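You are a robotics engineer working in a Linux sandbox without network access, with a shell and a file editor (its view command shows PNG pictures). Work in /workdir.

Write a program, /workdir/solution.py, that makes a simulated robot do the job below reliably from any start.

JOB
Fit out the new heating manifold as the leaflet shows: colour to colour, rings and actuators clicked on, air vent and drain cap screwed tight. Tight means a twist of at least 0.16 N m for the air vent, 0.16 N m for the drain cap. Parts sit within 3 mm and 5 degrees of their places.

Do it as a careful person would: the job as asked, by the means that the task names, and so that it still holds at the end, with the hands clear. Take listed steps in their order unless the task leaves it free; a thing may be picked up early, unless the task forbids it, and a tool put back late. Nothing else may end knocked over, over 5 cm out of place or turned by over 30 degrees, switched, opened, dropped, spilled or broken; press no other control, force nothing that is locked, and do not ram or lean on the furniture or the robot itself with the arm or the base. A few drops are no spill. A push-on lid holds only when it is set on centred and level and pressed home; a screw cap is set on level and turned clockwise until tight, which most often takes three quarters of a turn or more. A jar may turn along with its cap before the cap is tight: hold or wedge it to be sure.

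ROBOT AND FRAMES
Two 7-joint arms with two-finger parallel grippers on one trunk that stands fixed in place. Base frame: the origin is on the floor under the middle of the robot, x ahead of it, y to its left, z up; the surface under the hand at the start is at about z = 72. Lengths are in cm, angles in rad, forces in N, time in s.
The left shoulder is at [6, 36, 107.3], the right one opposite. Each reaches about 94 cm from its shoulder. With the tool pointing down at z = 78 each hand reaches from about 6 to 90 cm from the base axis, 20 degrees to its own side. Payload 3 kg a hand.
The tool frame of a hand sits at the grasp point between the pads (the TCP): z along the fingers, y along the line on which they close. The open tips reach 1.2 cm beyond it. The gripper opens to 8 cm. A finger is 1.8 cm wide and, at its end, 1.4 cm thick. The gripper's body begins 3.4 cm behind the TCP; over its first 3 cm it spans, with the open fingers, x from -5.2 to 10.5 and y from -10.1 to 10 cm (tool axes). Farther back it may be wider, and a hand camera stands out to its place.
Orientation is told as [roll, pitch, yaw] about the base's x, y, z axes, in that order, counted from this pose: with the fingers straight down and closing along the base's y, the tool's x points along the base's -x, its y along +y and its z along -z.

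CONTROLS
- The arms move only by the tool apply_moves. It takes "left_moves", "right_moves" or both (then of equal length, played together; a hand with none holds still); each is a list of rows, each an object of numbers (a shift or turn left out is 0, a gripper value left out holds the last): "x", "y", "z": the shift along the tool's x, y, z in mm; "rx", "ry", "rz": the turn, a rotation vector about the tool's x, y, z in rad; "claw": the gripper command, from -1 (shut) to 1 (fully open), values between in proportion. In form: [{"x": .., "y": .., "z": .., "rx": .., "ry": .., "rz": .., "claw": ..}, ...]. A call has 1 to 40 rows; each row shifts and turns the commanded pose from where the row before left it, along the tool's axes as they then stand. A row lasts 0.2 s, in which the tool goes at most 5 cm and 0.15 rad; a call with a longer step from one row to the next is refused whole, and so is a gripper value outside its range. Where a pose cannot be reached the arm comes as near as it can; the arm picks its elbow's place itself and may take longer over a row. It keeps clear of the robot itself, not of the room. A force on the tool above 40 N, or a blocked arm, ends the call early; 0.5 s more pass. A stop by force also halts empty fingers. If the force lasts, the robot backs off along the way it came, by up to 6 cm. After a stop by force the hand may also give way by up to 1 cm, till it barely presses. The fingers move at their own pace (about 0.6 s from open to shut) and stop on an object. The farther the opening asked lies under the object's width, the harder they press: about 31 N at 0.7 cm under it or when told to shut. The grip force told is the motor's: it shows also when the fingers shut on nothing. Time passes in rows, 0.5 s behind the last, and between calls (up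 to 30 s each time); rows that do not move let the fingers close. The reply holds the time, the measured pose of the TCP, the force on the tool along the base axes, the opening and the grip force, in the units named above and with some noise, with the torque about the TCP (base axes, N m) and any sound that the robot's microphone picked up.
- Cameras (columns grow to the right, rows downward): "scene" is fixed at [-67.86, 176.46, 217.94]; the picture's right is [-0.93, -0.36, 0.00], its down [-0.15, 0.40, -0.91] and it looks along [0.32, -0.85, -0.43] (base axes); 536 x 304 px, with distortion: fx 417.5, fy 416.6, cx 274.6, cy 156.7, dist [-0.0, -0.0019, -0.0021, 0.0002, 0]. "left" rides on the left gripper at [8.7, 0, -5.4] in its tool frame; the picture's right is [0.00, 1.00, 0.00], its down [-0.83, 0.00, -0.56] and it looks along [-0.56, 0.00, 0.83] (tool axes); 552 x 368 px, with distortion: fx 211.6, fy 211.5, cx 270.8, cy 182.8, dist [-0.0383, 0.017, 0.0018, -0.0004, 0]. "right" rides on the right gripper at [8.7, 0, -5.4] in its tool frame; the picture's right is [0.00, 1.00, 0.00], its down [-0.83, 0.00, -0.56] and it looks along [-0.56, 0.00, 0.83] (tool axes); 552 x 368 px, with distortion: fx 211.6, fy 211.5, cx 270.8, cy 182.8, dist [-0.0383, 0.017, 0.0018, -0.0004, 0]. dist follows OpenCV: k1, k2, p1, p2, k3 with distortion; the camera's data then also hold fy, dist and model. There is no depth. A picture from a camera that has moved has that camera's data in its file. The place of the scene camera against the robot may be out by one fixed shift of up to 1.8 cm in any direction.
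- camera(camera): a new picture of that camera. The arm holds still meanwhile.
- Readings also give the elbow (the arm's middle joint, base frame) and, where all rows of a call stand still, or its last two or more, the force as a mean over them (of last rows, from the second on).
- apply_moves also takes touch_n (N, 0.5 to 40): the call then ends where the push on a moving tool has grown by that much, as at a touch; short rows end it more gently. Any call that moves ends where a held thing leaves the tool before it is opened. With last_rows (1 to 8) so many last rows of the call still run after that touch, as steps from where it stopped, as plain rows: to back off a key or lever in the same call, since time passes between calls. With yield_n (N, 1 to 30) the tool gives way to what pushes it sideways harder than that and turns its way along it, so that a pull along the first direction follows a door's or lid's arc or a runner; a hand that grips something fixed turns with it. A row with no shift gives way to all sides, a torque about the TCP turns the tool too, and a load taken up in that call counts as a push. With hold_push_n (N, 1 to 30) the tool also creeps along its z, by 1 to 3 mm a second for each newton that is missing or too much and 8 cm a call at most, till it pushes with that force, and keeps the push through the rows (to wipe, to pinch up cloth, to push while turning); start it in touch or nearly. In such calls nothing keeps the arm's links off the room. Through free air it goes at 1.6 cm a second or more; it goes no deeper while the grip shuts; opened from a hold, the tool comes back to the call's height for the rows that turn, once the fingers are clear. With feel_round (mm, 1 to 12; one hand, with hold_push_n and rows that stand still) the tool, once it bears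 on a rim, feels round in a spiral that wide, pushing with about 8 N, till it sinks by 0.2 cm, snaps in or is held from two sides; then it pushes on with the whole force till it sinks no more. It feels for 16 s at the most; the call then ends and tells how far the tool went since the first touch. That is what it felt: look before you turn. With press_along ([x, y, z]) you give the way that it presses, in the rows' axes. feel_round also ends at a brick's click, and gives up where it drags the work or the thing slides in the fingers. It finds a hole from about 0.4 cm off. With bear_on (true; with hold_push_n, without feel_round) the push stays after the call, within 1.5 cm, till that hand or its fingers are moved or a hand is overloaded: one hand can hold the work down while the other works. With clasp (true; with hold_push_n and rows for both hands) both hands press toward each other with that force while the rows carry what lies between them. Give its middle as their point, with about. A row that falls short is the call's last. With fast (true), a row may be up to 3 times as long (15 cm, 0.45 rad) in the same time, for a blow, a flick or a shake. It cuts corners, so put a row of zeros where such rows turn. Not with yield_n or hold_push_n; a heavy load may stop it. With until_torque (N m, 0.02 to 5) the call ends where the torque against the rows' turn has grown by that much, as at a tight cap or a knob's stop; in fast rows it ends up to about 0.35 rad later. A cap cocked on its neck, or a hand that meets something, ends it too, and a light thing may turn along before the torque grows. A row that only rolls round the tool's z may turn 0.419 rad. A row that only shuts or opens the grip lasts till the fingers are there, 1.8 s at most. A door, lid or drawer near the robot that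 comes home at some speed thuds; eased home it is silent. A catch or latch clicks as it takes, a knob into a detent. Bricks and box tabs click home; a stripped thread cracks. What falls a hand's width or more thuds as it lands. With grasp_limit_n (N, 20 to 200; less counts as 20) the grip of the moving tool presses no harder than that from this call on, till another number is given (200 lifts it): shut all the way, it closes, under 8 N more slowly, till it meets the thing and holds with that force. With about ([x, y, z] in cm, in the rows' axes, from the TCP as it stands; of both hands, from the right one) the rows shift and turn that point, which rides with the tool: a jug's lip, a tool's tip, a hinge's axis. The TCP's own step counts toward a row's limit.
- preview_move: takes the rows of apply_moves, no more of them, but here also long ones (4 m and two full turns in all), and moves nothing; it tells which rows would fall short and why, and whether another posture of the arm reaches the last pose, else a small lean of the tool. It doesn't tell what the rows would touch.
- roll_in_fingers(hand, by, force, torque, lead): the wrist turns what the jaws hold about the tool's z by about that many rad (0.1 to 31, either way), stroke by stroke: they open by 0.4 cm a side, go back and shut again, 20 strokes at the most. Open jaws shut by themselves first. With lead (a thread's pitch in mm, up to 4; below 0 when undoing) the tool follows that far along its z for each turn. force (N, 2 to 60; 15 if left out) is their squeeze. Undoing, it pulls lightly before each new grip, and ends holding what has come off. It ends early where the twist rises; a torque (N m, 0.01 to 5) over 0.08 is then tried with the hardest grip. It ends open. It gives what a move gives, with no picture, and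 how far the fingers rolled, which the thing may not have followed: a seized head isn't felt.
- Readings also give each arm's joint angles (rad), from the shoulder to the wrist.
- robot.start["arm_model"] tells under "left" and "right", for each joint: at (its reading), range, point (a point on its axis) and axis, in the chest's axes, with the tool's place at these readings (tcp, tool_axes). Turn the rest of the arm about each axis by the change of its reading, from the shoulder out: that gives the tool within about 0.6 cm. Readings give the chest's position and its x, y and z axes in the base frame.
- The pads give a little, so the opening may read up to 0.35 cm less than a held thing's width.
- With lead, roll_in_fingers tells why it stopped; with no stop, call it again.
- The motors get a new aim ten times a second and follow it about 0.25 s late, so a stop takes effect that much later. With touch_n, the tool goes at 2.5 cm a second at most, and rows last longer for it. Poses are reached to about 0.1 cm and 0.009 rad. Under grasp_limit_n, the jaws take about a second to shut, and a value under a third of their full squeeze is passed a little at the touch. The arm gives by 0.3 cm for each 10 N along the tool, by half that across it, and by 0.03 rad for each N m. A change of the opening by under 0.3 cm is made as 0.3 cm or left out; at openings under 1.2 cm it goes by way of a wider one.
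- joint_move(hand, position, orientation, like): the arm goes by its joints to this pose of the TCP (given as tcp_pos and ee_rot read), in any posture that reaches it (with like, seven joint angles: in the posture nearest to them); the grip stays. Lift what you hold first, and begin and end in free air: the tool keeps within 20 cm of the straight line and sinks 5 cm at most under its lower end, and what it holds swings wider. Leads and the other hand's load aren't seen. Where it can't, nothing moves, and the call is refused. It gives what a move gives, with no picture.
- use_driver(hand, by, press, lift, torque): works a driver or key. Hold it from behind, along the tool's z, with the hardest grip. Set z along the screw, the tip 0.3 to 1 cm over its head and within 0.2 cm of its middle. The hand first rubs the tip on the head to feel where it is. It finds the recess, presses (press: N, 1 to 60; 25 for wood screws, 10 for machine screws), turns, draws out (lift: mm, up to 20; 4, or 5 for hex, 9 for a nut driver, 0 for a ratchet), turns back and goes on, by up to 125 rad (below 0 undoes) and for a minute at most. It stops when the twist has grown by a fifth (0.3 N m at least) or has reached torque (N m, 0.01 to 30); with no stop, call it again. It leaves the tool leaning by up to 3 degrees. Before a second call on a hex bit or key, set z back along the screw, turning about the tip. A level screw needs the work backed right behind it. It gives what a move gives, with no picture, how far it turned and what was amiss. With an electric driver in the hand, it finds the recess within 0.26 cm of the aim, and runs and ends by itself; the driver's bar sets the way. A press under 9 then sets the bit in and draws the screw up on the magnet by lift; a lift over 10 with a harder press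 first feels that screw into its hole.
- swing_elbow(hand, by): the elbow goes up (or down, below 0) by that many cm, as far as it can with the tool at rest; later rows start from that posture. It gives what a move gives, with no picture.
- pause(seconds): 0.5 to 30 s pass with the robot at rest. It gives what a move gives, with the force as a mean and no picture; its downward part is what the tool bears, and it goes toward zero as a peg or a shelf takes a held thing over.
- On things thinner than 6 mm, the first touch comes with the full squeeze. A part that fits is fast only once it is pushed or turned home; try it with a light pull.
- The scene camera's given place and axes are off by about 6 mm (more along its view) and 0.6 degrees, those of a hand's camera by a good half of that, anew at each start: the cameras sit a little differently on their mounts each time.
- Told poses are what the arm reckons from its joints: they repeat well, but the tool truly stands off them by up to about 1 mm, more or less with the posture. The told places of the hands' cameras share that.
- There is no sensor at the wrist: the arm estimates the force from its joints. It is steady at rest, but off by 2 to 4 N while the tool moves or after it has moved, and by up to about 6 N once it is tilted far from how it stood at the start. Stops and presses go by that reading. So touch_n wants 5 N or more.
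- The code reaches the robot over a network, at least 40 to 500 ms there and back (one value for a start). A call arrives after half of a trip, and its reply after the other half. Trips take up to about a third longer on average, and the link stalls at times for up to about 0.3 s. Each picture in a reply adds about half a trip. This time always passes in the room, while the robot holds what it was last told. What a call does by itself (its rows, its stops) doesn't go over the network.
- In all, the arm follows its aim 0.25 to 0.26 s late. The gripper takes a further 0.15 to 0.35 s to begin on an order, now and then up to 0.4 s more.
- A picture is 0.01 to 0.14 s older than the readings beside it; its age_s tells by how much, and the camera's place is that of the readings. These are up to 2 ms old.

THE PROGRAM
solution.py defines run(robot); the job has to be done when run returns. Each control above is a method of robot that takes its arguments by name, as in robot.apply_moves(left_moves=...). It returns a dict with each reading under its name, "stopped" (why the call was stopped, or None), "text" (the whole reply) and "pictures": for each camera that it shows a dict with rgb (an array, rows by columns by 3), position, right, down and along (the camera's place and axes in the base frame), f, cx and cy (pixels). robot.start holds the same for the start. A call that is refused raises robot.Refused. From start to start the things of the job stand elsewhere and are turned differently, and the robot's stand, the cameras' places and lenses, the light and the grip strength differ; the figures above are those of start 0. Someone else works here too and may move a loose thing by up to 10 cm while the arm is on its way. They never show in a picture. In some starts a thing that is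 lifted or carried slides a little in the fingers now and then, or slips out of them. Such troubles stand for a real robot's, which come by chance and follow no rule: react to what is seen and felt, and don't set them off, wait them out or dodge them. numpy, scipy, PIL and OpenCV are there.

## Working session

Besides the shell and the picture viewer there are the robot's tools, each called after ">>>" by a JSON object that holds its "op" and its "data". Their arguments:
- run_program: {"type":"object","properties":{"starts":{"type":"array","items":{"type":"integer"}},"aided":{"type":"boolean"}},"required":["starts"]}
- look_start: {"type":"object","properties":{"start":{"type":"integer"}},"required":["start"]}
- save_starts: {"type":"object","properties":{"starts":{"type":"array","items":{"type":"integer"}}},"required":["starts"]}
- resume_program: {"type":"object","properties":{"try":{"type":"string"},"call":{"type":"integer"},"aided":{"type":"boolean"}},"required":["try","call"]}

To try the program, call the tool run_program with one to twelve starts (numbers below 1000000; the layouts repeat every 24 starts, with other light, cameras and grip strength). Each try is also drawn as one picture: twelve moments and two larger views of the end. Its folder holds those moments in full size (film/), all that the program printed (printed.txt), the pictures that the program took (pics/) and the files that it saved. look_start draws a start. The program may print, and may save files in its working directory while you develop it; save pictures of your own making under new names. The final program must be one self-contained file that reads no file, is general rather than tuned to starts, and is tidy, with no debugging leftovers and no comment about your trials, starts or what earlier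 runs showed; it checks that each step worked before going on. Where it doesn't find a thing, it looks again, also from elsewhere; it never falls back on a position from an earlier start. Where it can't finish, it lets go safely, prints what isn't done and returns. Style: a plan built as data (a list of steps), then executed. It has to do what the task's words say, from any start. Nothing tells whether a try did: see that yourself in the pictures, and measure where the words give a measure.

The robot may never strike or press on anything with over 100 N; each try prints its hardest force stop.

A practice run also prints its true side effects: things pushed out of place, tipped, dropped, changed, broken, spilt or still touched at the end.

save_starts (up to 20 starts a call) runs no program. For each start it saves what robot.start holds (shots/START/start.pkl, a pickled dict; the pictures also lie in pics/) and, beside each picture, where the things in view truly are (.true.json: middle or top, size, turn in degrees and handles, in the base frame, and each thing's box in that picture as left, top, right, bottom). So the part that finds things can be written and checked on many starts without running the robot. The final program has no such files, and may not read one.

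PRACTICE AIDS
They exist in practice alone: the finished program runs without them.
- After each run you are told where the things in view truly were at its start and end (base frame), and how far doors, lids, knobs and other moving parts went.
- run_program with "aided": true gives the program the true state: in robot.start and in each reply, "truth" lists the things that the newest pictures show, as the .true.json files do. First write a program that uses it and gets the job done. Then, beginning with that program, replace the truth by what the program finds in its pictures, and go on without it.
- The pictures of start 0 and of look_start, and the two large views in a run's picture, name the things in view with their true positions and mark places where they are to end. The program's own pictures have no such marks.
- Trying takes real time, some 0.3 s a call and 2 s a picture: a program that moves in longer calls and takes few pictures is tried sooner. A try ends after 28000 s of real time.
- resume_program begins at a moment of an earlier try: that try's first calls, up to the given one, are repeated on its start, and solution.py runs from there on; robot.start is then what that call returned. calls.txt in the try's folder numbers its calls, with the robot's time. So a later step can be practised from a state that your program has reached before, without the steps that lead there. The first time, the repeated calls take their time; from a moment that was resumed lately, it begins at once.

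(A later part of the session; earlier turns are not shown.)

```bash
cd /workdir && ls && wc -l src/*.py && cat src/g_fitter.py
```

```text
dev
pics
runs
shots
solution.py
src
start0
tmp
  138 src/a_solids.py
  129 src/b_models.py
  213 src/c_vision.py
  180 src/d_world.py
  266 src/e_planner.py
  101 src/f_arm.py
  341 src/g_fitter.py
 1368 total


# ---------------------------------------------------------------- doing the job

@dataclass(frozen=True)
class Step:
    """Fit a part of this kind to the seat at (x, y) in the manifold's frame."""
    kind: Kind
    x: float
    y: float


PLAN = ([Step(CAP, RETURN, STUD), Step(VENT, SUPPLY, STUD)]
        + [Step(kind, bar, y) for kind, bar in ((METER, SUPPLY), (RING, SUPPLY), (INSERT, RETURN))
           for y, _ in CIRCUITS.values()]
        + [Step(ACTUATORS[name], RETURN, y) for name, (y, _) in CIRCUITS.items()]
        + [Step(RED_DIAL, SUPPLY, WELL), Step(BLUE_DIAL, RETURN, WELL)])

# Places (x, y, z, yaw, pitch) from which the left hand looks over the table; the right hand's are mirrored.
LOOKOUTS = [(66, 6, 92, 0, 0), (72, 14, 90, -0.9, -0.25), (72, 8, 90, 0.9, 0.2), (64, 30, 92, 0, 0),
            (80, 28, 92, 0, 0.15), (72, 40, 92, -1.3, 0.1), (74, 42, 92, 0.7, 0)]
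MORE_LOOKOUTS = [(60, 42, 92, -0.5, 0), (58, 20, 90, -1.5, 0.3), (60, 0, 90, 0.3, 0.3), (76, 0, 92, -1.2, 0.2),
                 (80, 12, 92, -0.3, 0.3), (76, 22, 90, -2.4, 0.2), (84, 40, 92, -0.5, 0.1)]
PARKING = (45, 45, 105, 0, 0)
OVERHEAD = 92
PUSH_LIMIT, THREAD_PITCH, TIGHT_TWIST = 29, 0.15, 0.3


def lookout(side, x, y, z, yaw, pitch):
    return pose((x, SIGNS[side] * y, z), turn(UP * SIGNS[side] * yaw) @ turn((0, pitch, 0)) @ DOWN)


def onto(source, target):
    """The smallest motion that lays one part pose's foot and axis on another's."""
    cross = np.cross(source[:3, 2], target[:3, 2])
    angle = math.atan2(np.linalg.norm(cross), source[:3, 2] @ target[:3, 2])
    return pose(target[:3, 3], turn(cross / np.sinc(angle / np.pi))) @ pose(-source[:3, 3])


def log(*items):  # DEV
    print("  ", *[np.round(item, 2) + 0.0 if isinstance(item, (float, np.ndarray)) else item for item in items])  # DEV


class Fitter:
    """Carries out the steps with one arm at a time."""

    def __init__(self, robot):
        self.arms = {side: Arm(robot, side) for side in SIGNS}
        self.arm, self.world, self.refused = self.arms["left"], None, []
        self.held = self.hold = None         # the part in the fingers, and its pose in the tool frame
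        self.grips = None

    def record(self, what, part, expected):  # DEV
        import pickle  # DEV
        picture = dict(self.arm.last, rgb=cv2.imencode(".jpg", self.arm.last["rgb"], [1, 97])[1])  # DEV
        camera = self.arm.camera  # DEV
        with open("record.pkl", "ab") as file:  # DEV
            pickle.dump(dict(what=what, picture=picture, camera=(camera.mount, camera.fix, camera.wood), opening=self.arm.opening, tool=self.arm.tool, side=self.arm.side, kind=part.kind.name, expected=expected, manifold=self.world.manifold, others=[(p.kind.name, p.pose, p.fitted) for p in self.world.parts if p is not part]), file)  # DEV

    # -- getting about

    def go_overhead(self, goal):
        arm = self.arm
        if not arm.move(raised(arm.tool, max(OVERHEAD - arm.tool[2, 3], 0)), goal):
            raise Trouble("the arm was stopped on its way: " + arm.stopped)

    def use(self, side):
        if side != self.arm.side:
            self.go_overhead(lookout(self.arm.side, *PARKING))
            self.arm = self.arms[side]
        return self.arm

    def travel(self, goal, opening):
        """Rise, cross and come down to a safe height over the goal."""
        arm = self.arm
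        if self.held:
            self.held.pose = arm.tool @ self.hold
        path = between(arm.side, arm.tool, goal, count=16)
        rise = Planner(self.world).headroom(arm.side, path, max(opening, arm.opening), self.held)
        level = (path[:, 2, 3] + rise).max()
        start, over, end = (raised(arm.tool, max(level - arm.tool[2, 3], 0)), raised(goal, level - goal[2, 3]),
                            raised(goal, rise[-1]))
        rows = rows_along(arm.path(start, start, over, over, end))
        if not self.held:
            rows[len(arm.path(start))].update(claw(opening))
        if not (arm.play(rows) and arm.trim(end, 0.15)):
            raise Trouble("the arm did not get where it was sent: " + arm.stopped)

    # -- looking

    def missing(self):
        kinds = [step.kind for step in PLAN]
        for part in self.world.parts if self.world else ():
            kinds.remove(part.kind)
        return kinds

    def scan(self, side, lookouts):
        arm, pictures = self.use(side), []
        for place in lookouts:
            self.go_overhead(lookout(side, *place))
            if arm.opening < 7.5:
                arm.open(8)
            pictures.append(arm.picture())
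        if arm.camera.wood is None:
            arm.camera.wood = wood_tone(pictures[:3])
        return [View(picture, arm.camera, arm.opening) for picture in pictures]

    def survey(self):
        """Look over the table with both hands, from more places if something is not found."""
        views = {side: [] for side in sorted(SIGNS, key=lambda side: (side == self.arm.side) != bool(self.world))}
        for lookouts in (LOOKOUTS, MORE_LOOKOUTS):
            for side in views:
                views[side] += self.scan(side, lookouts)
            everything = views["right"] + views["left"]
            rough = spot_manifold(everything)
            if rough is None:
                continue
            if not self.world or np.linalg.norm(rough[:3, 3] - self.world.manifold[:3, 3]) > 1.5:
                self.world = self.world or World(rough)
                self.world.move_manifold(calibrate(calibrate(rough, views["left"]), views["right"]))
            self.world.review(everything)
            self.world.search(self.missing(), everything)
            log("survey", self.world.manifold[:3, 3], "missing", [kind.name for kind in self.missing()])  # DEV
            if not self.missing():
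                return

    def watch_hold(self, view):
        """Measure how the part now sits in the fingers."""
        part = self.held
        part.pose = expected = self.arm.tool @ self.hold
        self.record("hold", part, expected)  # DEV
        share = self.world.track(part, view, (0.12, 0.12, 0.4, 0.05, 0.05, 0.05))
        self.hold = np.linalg.inv(self.arm.tool) @ part.pose
        log("hold", share, "shift", part.middle - Part(part.kind, expected).middle, "tilt", part.pose[:2, 2] - expected[:2, 2])  # DEV

    # -- taking and setting down

    def take(self, transfer):
        """Pick up the part; False if the carry has to be planned anew."""
        arm, part, grips = self.use(transfer.side), transfer.part, transfer.grips
        for goals in ([transfer.pick], [transfer.pick, transfer.place]):
            if not arm.reaches(*goals):
                log("refused", len(goals))  # DEV
                self.refused.append((arm.side, goals[-1]))
                return False
        self.travel(transfer.pick, grips.opening)
        view, before = arm.look(), part.pose
        spread = (0.3, 0.3, 0.01, 0.003, 0.003, 0.15) if part.at_rest else (0.3, 0.3, 0.15, 0.15, 0.15, 0.15)
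        self.record("pick", part, before)  # DEV
        share = self.world.track(part, view, spread)
        log("pick", share, "shift", part.middle - Part(part.kind, before).middle, "tilt", part.pose[:, 2][:3] - before[:3, 2])  # DEV
        if share < 0.35 or self.world.has_changed(view):
            raise Trouble(f"things have moved near the {part.kind.name}")
        pick = onto(before, part.pose) @ transfer.pick
        if np.linalg.norm(pick[:3, 3] - transfer.pick[:3, 3]) > 0.4:
            return False
        over = raised(pick, arm.tool[2, 3] - pick[2, 3])
        if not (arm.trim(over) and arm.lower(pick) and arm.trim(pick)):
            raise Trouble(f"the hand met something on its way to the {part.kind.name}: {arm.stopped}")
        arm.open(0)
        log("grip", arm.opening, "of", grips.width, "off", arm.tool[:3, 3] - pick[:3, 3], "F", arm.force)  # DEV
        if not -0.5 < arm.opening - grips.width < 0.5:
            arm.open(grips.opening)
            raise Trouble(f"the fingers did not close on the {part.kind.name}")
        self.held, self.hold, self.grips = part, np.linalg.inv(grips.tools[0]), grips
        part.fitted = False
        return True

    def let_go(self):
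        self.held.pose = self.arm.tool @ self.hold
        self.held = None
        self.arm.open(self.grips.opening)

    def set_down(self, transfer):
        arm, part = self.arm, self.held
        self.travel(transfer.place, arm.opening)
        self.watch_hold(arm.look())
        place = onto(part.pose, transfer.target) @ arm.tool
        arm.trim(raised(place, arm.tool[2, 3] - place[2, 3]), 0.15)
        if arm.lower(raised(place, 0.8)):
            arm.lower(raised(place, -0.05), 0.15, 5)
        log("down", arm.tool[:3, 3] - place[:3, 3], arm.stopped[-30:], "F", arm.force)  # DEV
        self.let_go()
        self.world.settle(part)

    def free_hand(self):
        """After a trouble: if the part is still in the fingers, set it down where there is room."""
        arm, part = self.arm, self.held
        if part and abs(arm.opening - self.grips.width) < 0.5 and "left the tool" not in arm.stopped:
            planner = Planner(self.world)
            grips = Grips(np.linalg.inv(self.hold)[None], np.zeros(1), self.grips.width, self.grips.opening)
            transfers = (planner.set_down(arm.side, part, grips, [arm.tool])
                         or planner.set_down(arm.side, part, grips, [arm.tool], lying=True))
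            try:
                if transfers:
                    self.set_down(min(transfers, key=cheapest))
                else:
                    arm.lower(raised(arm.tool, BOARD_TOP - arm.tool[2, 3]), 0.3, 6)
            except Trouble as trouble:
                print(f"{part.kind.name}: {trouble}")
        if self.held:
            self.let_go()

    # -- fitting

    def seat(self, step):
        return pose(self.world.point(step.x, step.y, step.kind.seat))

    def aim(self, step, transfer):
        """Hold the part just over its seat, as the camera sees both; returns the tool pose that has it home."""
        arm, part = self.arm, self.held
        home = onto(transfer.place @ self.hold, self.seat(step)) @ transfer.place
        self.travel(home, arm.opening)
        rim = Planner(self.world).rim(part, self.seat(step))
        for _ in range(3):
            arm.lower(raised(home, rim + 1.2))
            view = arm.look()
            self.watch_hold(view)
            before = self.world.manifold[:3, 3]  # DEV
            self.world.track_manifold([view])
            log("manifold", self.world.manifold[:3, 3] - before)  # DEV
            guess, home = home, onto(part.pose, self.seat(step)) @ arm.tool
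            if abs(home - guess).max() < 0.3:
                break
        arm.trim(raised(home, rim + 0.4), 0.04)
        return home

    def enter(self, kind, home):
        """Lower the part till it bears, feeling round where it lands on a rim; False if it finds no way in."""
        arm = self.arm
        for feel in (True, True, False):
            arm.lower(raised(arm.tool, home[2, 3] - arm.tool[2, 3] - 0.1), 0.2, 6)
            log("touch", kind.seat + arm.tool[2, 3] - home[2, 3], arm.tool[:2, 3] - home[:2, 3], "F", arm.force, arm.heard)  # DEV
            if arm.tool[2, 3] - home[2, 3] < kind.mouth - kind.seat:
                return True
            if feel:
                arm.play([{}] * 8, hold_push_n=8, feel_round=4, press_along=(-arm.tool[2, :3]).tolist())
                log("felt", kind.seat + arm.tool[2, 3] - home[2, 3], arm.tool[:2, 3] - home[:2, 3], arm.stopped)  # DEV
        return False

    def press(self, kind, home):
        """Push straight down in small steps, giving way sideways, then take the load off again."""
        arm = self.arm
        start, calm, sent, heard = arm.tool[:3, 3], arm.force, np.zeros(3), arm.heard
        inward = unit((shoulder(arm.side) - start) * (1, 1, 0))
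        for _ in range(16):
            load = arm.force - calm
            there = arm.tool[2, 3] < home[2, 3] + 0.1 and load[2] > 18 and kind.fastening == "push"
            if "snap" in heard or there or load[2] > PUSH_LIMIT or arm.stopped and sent.any():
                break
            step = 0.25 * (0.15 * inward - UP) + 0.008 * load * (1, 1, 0)
            arm.shift(step)
            sent, heard = sent + step, heard + arm.heard
        log("press", kind.seat + arm.tool[2, 3] - home[2, 3], "load", arm.force - calm, "sent", sent, heard, arm.stopped)  # DEV
        if not arm.stopped:
            arm.shift(0.9 * (arm.tool[:3, 3] - start - sent))
        return "snap" in heard or kind.fastening == "push"

    def screw(self, step, opening):
        """Turn the part clockwise, stroke by stroke, till it resists twice running."""
        arm, start, twists = self.arm, self.arm.tool, []
        pivot, angle = (start @ self.hold)[:3, 3], STROKE * 2 * np.pi / len(SPINS)
        sink = THREAD_PITCH * angle / (2 * np.pi)
        for stroke in range(18):
            drop = min(0.1 + stroke * sink, pivot[2] - self.seat(step)[2, 3] + 0.1)
            arc = [raised(nudged(start, np.r_[0, 0, 0, -UP * angle * share], pivot), -drop - sink * share)
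                   for share in np.linspace(0, 1, 17)]
            if stroke:
                arm.open(opening)
                back = [tool for tool in arc if (turn_vector(tool[:3, :3] @ arm.tool[:3, :3].T) @ UP) > 0.02]
                arm.play(rows_along([arm.tool] + back[::-1]))
                arm.trim(arc[0], 0.04)
                arm.open(0)
            arm.play(rows_along([arm.tool] + arc[1:]), until_torque=0.6)
            twists.append(arm.torque[2] + 0.6 * bool(arm.stopped))
            log("stroke", stroke, arm.tool[2, 3] - start[2, 3], "T", arm.torque[2], "F", arm.force, arm.opening, arm.stopped[11:60], arm.heard)  # DEV
            if stroke > 4 and min(twists[-2:]) > np.median(twists[:5]) + TIGHT_TWIST:
                return True
        return False

    def is_seated(self, part, step):
        """Draw the hand back and see whether the part sits on its seat."""
        arm = self.arm
        part.pose, part.fitted = self.seat(step), True
        self.travel(arm.tool, arm.opening)
        view = arm.look()
        self.world.track_manifold([view])
        self.record("seated", part, part.pose)  # DEV
        share = self.world.track(part, view, (0.03, 0.03, 0.5, 0.01, 0.01, 0.01))
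        proud = part.pose[2, 3] - self.seat(step)[2, 3]
        log("seated", share, "proud", proud)  # DEV
        part.pose = self.seat(step)
        return True

    def fit(self, step, transfer):
        part, opening = self.held, transfer.grips.opening
        for _ in range(3):
            home = self.aim(step, transfer)
            if self.enter(step.kind, home):
                break
        else:
            raise Trouble("no way in")
        fast = self.screw(step, opening) if step.kind.fastening == "screw" else self.press(step.kind, home)
        self.let_go()
        return self.is_seated(part, step)

    def advance(self, step):
        """Make one carry toward the step; True once the step is done."""
        parts = [part for part in self.world.parts if part.kind is step.kind and not part.fitted]
        transfer = Planner(self.world, self.refused).next_transfer(parts, self.seat(step))
        if not transfer:
            raise Trouble(f"no {step.kind.name} can be taken")
        log(">>", transfer.part.kind.name, transfer.side, transfer.part.middle, "seat" if transfer.to_seat else transfer.target[:3, 3], transfer.cost, "lean", np.degrees(np.arccos(-transfer.pick[2, 2] * 0.99999)), np.degrees(np.arccos(-transfer.place[2, 2] * 0.99999)))  # DEV
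        if not self.take(transfer):
            return False
        if transfer.to_seat:
            return self.fit(step, transfer)
        self.set_down(transfer)
        return False

    def carry_out(self, step):
        for _ in range(12):
            try:
                if self.advance(step):
                    return True
            except Trouble as trouble:
                print(f"{step.kind.name}: {trouble}")
                self.free_hand()
                self.survey()
        return False


def run(robot):
    fitter = Fitter(robot)
    fitter.survey()
    for index, step in enumerate(PLAN):
        if not fitter.carry_out(step):
            print("Not done:", ", ".join(step.kind.name for step in PLAN[index:]))
            break
    fitter.go_overhead(lookout(fitter.arm.side, *PARKING))
    print("\n" * 1500)  # DEV
```

```bash
cd /workdir && cat src/e_planner.py src/f_arm.py
```

```text
# ---------------------------------------------------------------- choosing grips

SIGNS = {"right": -1, "left": 1}
DOWN = np.diag([-1.0, 1.0, -1.0])                       # tool axes with the fingers straight down
ARM_LENGTH, TOOL_LENGTH, WRIST_OFFSET = 71.9, 20.7, 8.8
ROLL_MIDDLE, ROLL_RANGE = 0.78, 2.55                    # of the last joint, counted away from the arm's side
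SPINS = np.array([pose(axes=turn(UP * angle)) for angle in np.radians(np.arange(0, 360, 15))])
CELL, CORNER, CELLS = 0.15, np.array([35.0, -90.0]), np.array([560, 1200])
MARGINS = {0.15: 0, 0.3: 2.5, 0.45: 1.0, 0.75: 0.5}     # room round the hand -> cost of not having it
SPARE_OPENING = 1.1
STROKE = 8                                              # a screwing stroke, in steps of SPINS
DETOUR = 3.0                                            # cost of setting a part down on the way


def shoulder(side):
    return np.array([6, 36 * SIGNS[side], 107.3])


def bearing(side, point):
    x, y, _ = point - shoulder(side)
    return math.atan2(y, x)


def posture(side, tools):
    """For each tool pose: the wrist's centre, the reach to spare and the roll of the last joint."""
    axis = tools[..., :3, 2]
    flange = tools[..., :3, 3] - TOOL_LENGTH * axis
    inward = unit(np.cross(axis, np.cross(shoulder(side) - flange, axis)))
    wrist, middle = flange + WRIST_OFFSET * inward, -SIGNS[side] * ROLL_MIDDLE
    roll = np.arctan2((inward * tools[..., :3, 1]).sum(-1), (inward * tools[..., :3, 0]).sum(-1))
    spare = ARM_LENGTH - np.linalg.norm(wrist - shoulder(side), axis=-1)
    return wrist, spare, (roll - middle + np.pi) % (2 * np.pi) - np.pi + middle


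@lru_cache(maxsize=32)
def hand_points(opening):
    """Points on the fingers and on the rest of the hand, in the tool frame."""
    solids = hand_solids(opening)
    fingers = solids["at"][:, 2] > -3.4
    return skin(solids[fingers], 0.5), skin(solids[~fingers], 1.2)


def arm_points(side, tools, opening):
    """Points on the hand and under the wrist for each tool pose, lowered by the headroom they need."""
    fingers, body = hand_points(round(opening, 1))
    points = np.r_[fingers, body] @ tools[:, :3, :3].swapaxes(1, 2) + tools[:, None, :3, 3]
    points[..., 2] -= np.r_[np.where(fingers[:, 2] > -1, 0.13, 0.3), np.full(len(body), 0.4)]
    wrist = posture(side, tools)[0]
    ahead = unit(wrist - shoulder(side))
    across = unit(np.cross(ahead, tools[:, :3, 2]))
    grid = np.stack(np.meshgrid(np.arange(-6, 4.1, 2), np.arange(-10, 10.1, 2)), -1).reshape(-1, 2)
    return np.concatenate([points, wrist[:, None] + grid @ np.stack([ahead, across], 1) - 6.2 * UP], 1)


def relief(solids, heights=None):
    """The height of the solids as seen from above, on top of the given heights."""
    heights = np.zeros(CELLS, np.float32) if heights is None else heights.copy()
    for solid in solids:
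        extent = abs(solid["axes"][:2]) @ solid["half"]
        low, high = (np.clip((solid["at"][:2] + sign * extent - CORNER) // CELL + (sign > 0), 0, CELLS).astype(int)
                     for sign in (-1, 1))
        window, eye = heights[low[0]:high[0], low[1]:high[1]], solid["at"] + 1e4 * UP
        spots = (np.argwhere(np.ones_like(window)) + low + 0.5) * CELL + CORNER
        rays = unit(np.c_[spots - eye[:2], np.full(len(spots), -1e4)])
        top = eye[2] + cast(solid[None], eye, rays)[0] * rays[:, 2]
        np.maximum(window, top.reshape(window.shape), out=window, casting="same_kind")
    return heights


def widened(heights, margin):
    steps = np.arange(-round(margin / CELL), round(margin / CELL) + 1) * CELL
    return cv2.dilate(heights, (np.hypot(steps, steps[:, None]) < margin + CELL / 2).astype(np.uint8))


def depth(points, *reliefs):
    """How far each set of points lies under each relief at the most."""
    cells = np.clip(((points[..., :2] - CORNER) / CELL).astype(int), 0, CELLS - 1) @ (CELLS[1], 1)
    return [(heights.ravel()[cells] - points[..., 2]).max(-1) for heights in reliefs]


@dataclass(eq=False)
class Grips:
    """Ways to hold a part: tool poses in its frame and their costs."""
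    tools: np.ndarray
    costs: np.ndarray
    width: float
    opening: float

    def only(self, chosen):
        return Grips(self.tools[chosen], self.costs[chosen], self.width, self.opening)


@lru_cache(maxsize=None)
def side_grips(kind):
    """Grips across a part, at any lean to its axis and at any depth between the pads."""
    tools, costs = zip(*[(pose(UP * height, turn((0, lean, 0)) @ DOWN) @ pose(-UP * out), 0.3 * rank + cost)
                         for rank, height in enumerate(kind.grips)
                         for out, cost in ((0.2, 0.05), (0.5, 0), (0.8, 0.4))
                         for lean in np.radians(np.arange(-180, 180, 7.5))])
    return Grips(np.array(tools), np.array(costs), kind.width, 2 * kind.girth + SPARE_OPENING)


@lru_cache(maxsize=None)
def end_grips(kind):
    """Grips on a lying part's two ends."""
    tools = [pose(UP * kind.height / 2, turn(UP * lean) @ turn((way * np.pi / 2, 0, 0))) @ pose(-UP * out)
             for way in (-1, 1) for lean in np.radians((0, 7.5)) for out in (0.2, 0.5, 0.8)]
    return Grips(np.array(tools), np.full(len(tools), 3.0), kind.height, kind.height + SPARE_OPENING)


@dataclass(eq=False)
class Transfer:
    """One carry: which hand takes which part, how, and where it leaves it."""
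    cost: float
    side: str
    part: Part
    grips: Grips
    pick: np.ndarray
    place: np.ndarray
    target: np.ndarray   # the part's pose after the carry
    to_seat: bool


class Planner:
    """Finds carries that are in reach and keep the hand clear of everything but the part."""

    def __init__(self, world, refused=()):
        self.world, self.refused, self.reliefs = world, refused, {}
        walls = [box((-40, 50), (way * 61, way * 100), (0, 28), ANY) for way in (-1, 1)]
        self.fixed = relief(join([placed(join([KIT] + walls), world.manifold)]
                                 + [part.solids for part in world.parts if part.fitted]))

    def heights(self, without):
        """Reliefs of everything but these parts, one for each margin."""
        if without not in self.reliefs:
            loose = [part.solids for part in self.world.parts if not part.fitted and part not in without]
            heights = relief(join(loose), self.fixed)
            self.reliefs[without] = [widened(heights, margin) for margin in MARGINS]
        return self.reliefs[without]

    def rate(self, side, tools, grips, held, without):
        """Cost of coming straight down to each tool pose, round the held part; infinite where it can't be done."""
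        _, spare, roll = posture(side, tools)
        roll = abs(roll + SIGNS[side] * ROLL_MIDDLE)
        lean = np.arccos(np.clip(-tools[..., 2, 2], -1, 1))
        costs = (lean / 0.6) ** 2 + 0.6 * np.maximum(2.5 - spare, 0) + 0.05 * roll ** 2 + 20 * tools[..., 2, 1] ** 2
        possible = (spare > 0.4) & (roll < ROLL_RANGE) & (lean < 0.95) & (abs(tools[..., 2, 1]) < 0.2)
        for other_side, tool in self.refused:
            possible &= (other_side != side) | (abs(tools - tool).max((-1, -2)) > 0.3)
        costs[~possible] = np.inf
        if possible.any():
            tools, heights = tools[possible], self.heights(without)
            own, *others = depth(arm_points(side, tools, grips.opening), relief(held.solids), *heights)
            pads = hand_points(grips.width)[0] @ tools[:, :3, :3].swapaxes(1, 2) + tools[:, None, :3, 3]
            blocked = np.max([own, others[0], depth(pads, heights[0])[0] + 0.13], 0) > 0
            costs[possible] += np.where(blocked, np.inf, list(MARGINS.values()) @ (np.array(others) > 0))
        return costs

    def approach(self, side, grips, frame, held, without, screwing=False):
        """For each grip: the cost of its best turn about the frame's axis, and that tool pose."""
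        tools = frame @ SPINS[:, None] @ grips.tools
        costs = self.rate(side, tools, grips, held, without)
        if screwing:
            costs = 2 * np.max([np.roll(costs, step, 0) for step in range(STROKE + 1)], 0)
        return costs.min(0), tools[costs.argmin(0), np.arange(len(grips.costs))]

    def takes(self, side, grips, frame, part, without):
        """The grips with which the hand can take the part, at their full cost, and the tool poses."""
        costs, tools = self.approach(side, grips, frame, part, without)
        chosen = np.isfinite(costs)
        return Grips(grips.tools, grips.costs + costs, grips.width, grips.opening).only(chosen), tools[chosen]

    def carry(self, side, part, grips, picks, target, to_seat):
        """The best transfer to the target with one of these grips, as a list of one or none."""
        if not len(picks):
            return []
        screwing = to_seat and part.kind.fastening == "screw"
        costs, places = self.approach(side, grips, target, Part(part.kind, target), (part,), screwing)
        best = np.argmin(costs + grips.costs)
        cost = costs[best] + grips.costs[best]
        return [Transfer(cost, side, part, grips.only([best]), picks[best], places[best], target, to_seat)][:int(cost < np.inf)]

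    def headroom(self, side, tools, opening, held):
        """How far each tool pose has to be raised to pass well over everything, parts out of sight included."""
        points = arm_points(side, tools, opening)
        if held:
            load = skin(placed(held.solids, np.linalg.inv(tools[0])), 0.8)
            points = np.concatenate([points, load @ tools[:, :3, :3].swapaxes(1, 2) + tools[:, None, :3, 3]], 1)
        heights = np.maximum(widened(self.heights((held,))[-1], 0.75), BOARD_TOP + METER.height)
        return depth(points, heights)[0] + 0.8

    def rim(self, part, seat):
        """How high over the seat the part's foot has to be to clear what it is to slide into or over."""
        return depth(seat[None, :3, 3], self.heights((part,))[-1])[0]

    def direct(self, part, seat, without):
        return [transfer for side in SIGNS for transfer in
                self.carry(side, part, *self.takes(side, side_grips(part.kind), part.pose, part, without), seat, True)]

    def spots(self, part, count=4):
        """The roomiest places on the board in front of the manifold, each well apart from the others."""
        points = np.array([self.world.point(x, y) for x in (-15.5, -14, -12.5) for y in np.arange(-34, 35, 1.5)])
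        others = join([placed(join([MANIFOLD, HOLDERS]), self.world.manifold)]
                      + [other.solids for other in self.world.parts if other is not part])
        room = gap(others, points + UP)
        worth = np.where(room > part.kind.radius + 1.2, np.minimum(room, 6.5) - 0.08 * abs(points[:, 1]), -np.inf)
        while count and worth.max() > -np.inf:
            best = points[np.argmax(worth)]
            worth[np.linalg.norm(points - best, axis=1) < 6] = -np.inf
            count -= 1
            yield best

    def set_down(self, side, part, grips, picks, lying=False):
        """Transfers that leave the part on a free spot, upright or with its top toward the robot."""
        return [transfer for spot in self.spots(part) for transfer in self.carry(
            side, part, grips, picks, self.world.resting(part.kind, spot, part.kind.height / 2, lying * np.pi / 2,
                                                         bearing(side, spot) + np.pi), False)]

    def aside(self, part, without):
        """Transfers that put the part on a free spot: upright if it can be done, else lying.

        A lying part may be gripped askew, as the closing pads swing it into line."""
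        axis = part.pose[:3, 2]
        ways = [(side_grips(part.kind), part.pose, False), (side_grips(part.kind), part.pose, True)]
        if abs(axis[2]) < 0.4:
            level = nudged(part.pose, np.r_[0, 0, 0, np.cross(axis, -UP) * axis[2]], part.middle)
            ways += [(grips, nudged(frame, np.r_[0, 0, 0, UP * skew], part.middle), True)
                     for skew in (0, 0.25, -0.25, 0.5, -0.5)
                     for grips, frame in ((end_grips(part.kind), level), (side_grips(part.kind), part.pose))]
        for grips, frame, lying in ways:
            transfers = [transfer for side in SIGNS for transfer in
                         self.set_down(side, part, *self.takes(side, grips, frame, part, without), lying)]
            if transfers:
                return transfers
        return []

    def unblock(self, part, involved=()):
        """Transfers that clear away a loose part that is in the way of taking this one."""
        loose = tuple(other for other in self.world.parts if not other.fitted)
        for wish in sorted(self.aside(part, loose), key=cheapest)[:1]:
            points = arm_points(wish.side, wish.pick[None], wish.grips.opening)
            for other in loose:
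                if other not in involved + (part,) and depth(points, widened(relief(other.solids), 0.45))[0] > 0:
                    transfers = self.aside(other, (other,)) or self.unblock(other, involved + (part,))
                    if transfers:
                        return transfers
        return []

    def next_transfer(self, parts, seat):
        """The next carry on the cheapest way of bringing one of the parts to the seat, or None."""
        transfers = [transfer for part in parts for transfer in self.direct(part, seat, (part,))]
        if all(transfer.cost > DETOUR for transfer in transfers):
            for part in parts:
                for transfer in sorted(self.aside(part, (part,)), key=cheapest)[:3]:
                    onward = self.direct(Part(part.kind, transfer.target), seat, (part,))
                    transfer.cost = DETOUR + (transfer.cost + min(map(cheapest, onward), default=20)) / 2
                    transfers.append(transfer)
        for part in parts:
            transfers = transfers or self.unblock(part)
        return min(transfers, key=cheapest, default=None)


def cheapest(transfer):
    return transfer.cost


# ---------------------------------------------------------------- moving

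class Trouble(Exception):
    """Something went wrong that a fresh look and another attempt may mend."""


def raised(where, by):
    return pose(UP * by) @ where


def between(side, start, goal, step=3.5, count=None):
    """Tool poses from start to goal, turning the way round that the last joint allows."""
    ends = []
    for tool in (start, goal):
        axes = tool[:3, :3] @ DOWN
        yaw = math.atan2(axes[1, 0] - axes[0, 1], axes[0, 0] + axes[1, 1])
        yaw += 2 * np.pi * round((bearing(side, tool[:3, 3]) + posture(side, tool)[2] - yaw) / (2 * np.pi))
        ends.append(np.r_[tool[:3, 3], turn_vector(axes @ turn(-UP * yaw)), yaw])
    count = count or 1 + int(max(np.linalg.norm(ends[1][:3] - ends[0][:3]) / step,
                                 np.linalg.norm(ends[1][3:] - ends[0][3:]) / 0.13))
    return np.array([pose(at[:3], turn(at[3:6]) @ turn(UP * at[6]) @ DOWN) for at in np.linspace(*ends, count + 1)])


def rows_along(tools):
    rows = []
    for before, after in zip(tools, tools[1:]):
        step = np.linalg.inv(before) @ after
        rows.append(dict(zip(("x", "y", "z", "rx", "ry", "rz"),
                             np.r_[10 * step[:3, 3], turn_vector(step[:3, :3])].tolist())))
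    return rows


def claw(opening):
    return {"claw": float(np.clip(opening / 4 - 1, -1, 1))}


class Arm:
    """One arm with its gripper and camera, and its latest readings."""

    def __init__(self, robot, side):
        self.robot, self.side = robot, side
        self.read(robot.start)
        self.camera = Camera(np.linalg.inv(self.tool) @ camera_pose(robot.start["pictures"][side]))

    def read(self, reply):
        axes = Rotation.from_euler("xyz", reply[self.side + "_ee_rot"]).as_matrix() @ DOWN
        self.tool, self.opening = pose(reply[self.side + "_tcp_pos"], axes), reply[self.side + "_gripper_width"]
        self.force, self.torque = (np.array(reply[self.side + name]) for name in ("_ft_force", "_torque"))
        self.stopped, self.heard = reply["stopped"] or "", reply.get("heard") or ""

    def play(self, rows, **options):
        """Run the rows; False if they were stopped."""
        for start in range(0, len(rows), 40):
            self.read(self.robot.apply_moves(**{self.side + "_moves": rows[start:start + 40]}, **options))
            if "left the tool" in self.stopped:
                raise Trouble("the part slipped out of the fingers")
            if self.stopped:
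                return False
        return True

    def path(self, *goals):
        tools = [self.tool]
        for goal in goals:
            tools += [*between(self.side, tools[-1], goal)[1:], goal]
        return tools[:-1]

    def move(self, *goals):
        return self.play(rows_along(self.path(*goals)))

    def trim(self, goal, tolerance=0.06):
        """Take out what the arm has fallen short of a goal in free air; False if it stays well off."""
        for _ in range(3):
            if np.linalg.norm(goal[:3, 3] - self.tool[:3, 3]) < tolerance or not self.move(goal):
                break
        return not self.stopped and np.linalg.norm(goal[:3, 3] - self.tool[:3, 3]) < tolerance + 0.2

    def shift(self, by):
        return self.play(rows_along([self.tool, pose(by) @ self.tool]))

    def lower(self, goal, step=0.5, touch=9):
        """Go straight to the goal, but stop at a touch; False if something was met."""
        return self.play(rows_along(between(self.side, self.tool, goal, step)), touch_n=touch)

    def open(self, opening):
        return self.play([claw(opening)])

    def reaches(self, *goals):
        tools = [self.tool]
        for goal in goals:
            tools += list(between(self.side, tools[-1], goal, count=4)[1:])
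        return "fall short" not in self.robot.preview_move(**{self.side + "_moves": rows_along(tools)})["text"]

    def picture(self):
        return self.robot.camera(camera=self.side)["pictures"][self.side]

    def look(self):
        self.last = self.picture()  # DEV
        return View(self.last, self.camera, self.opening)  # DEV
        return View(self.picture(), self.camera, self.opening)
```

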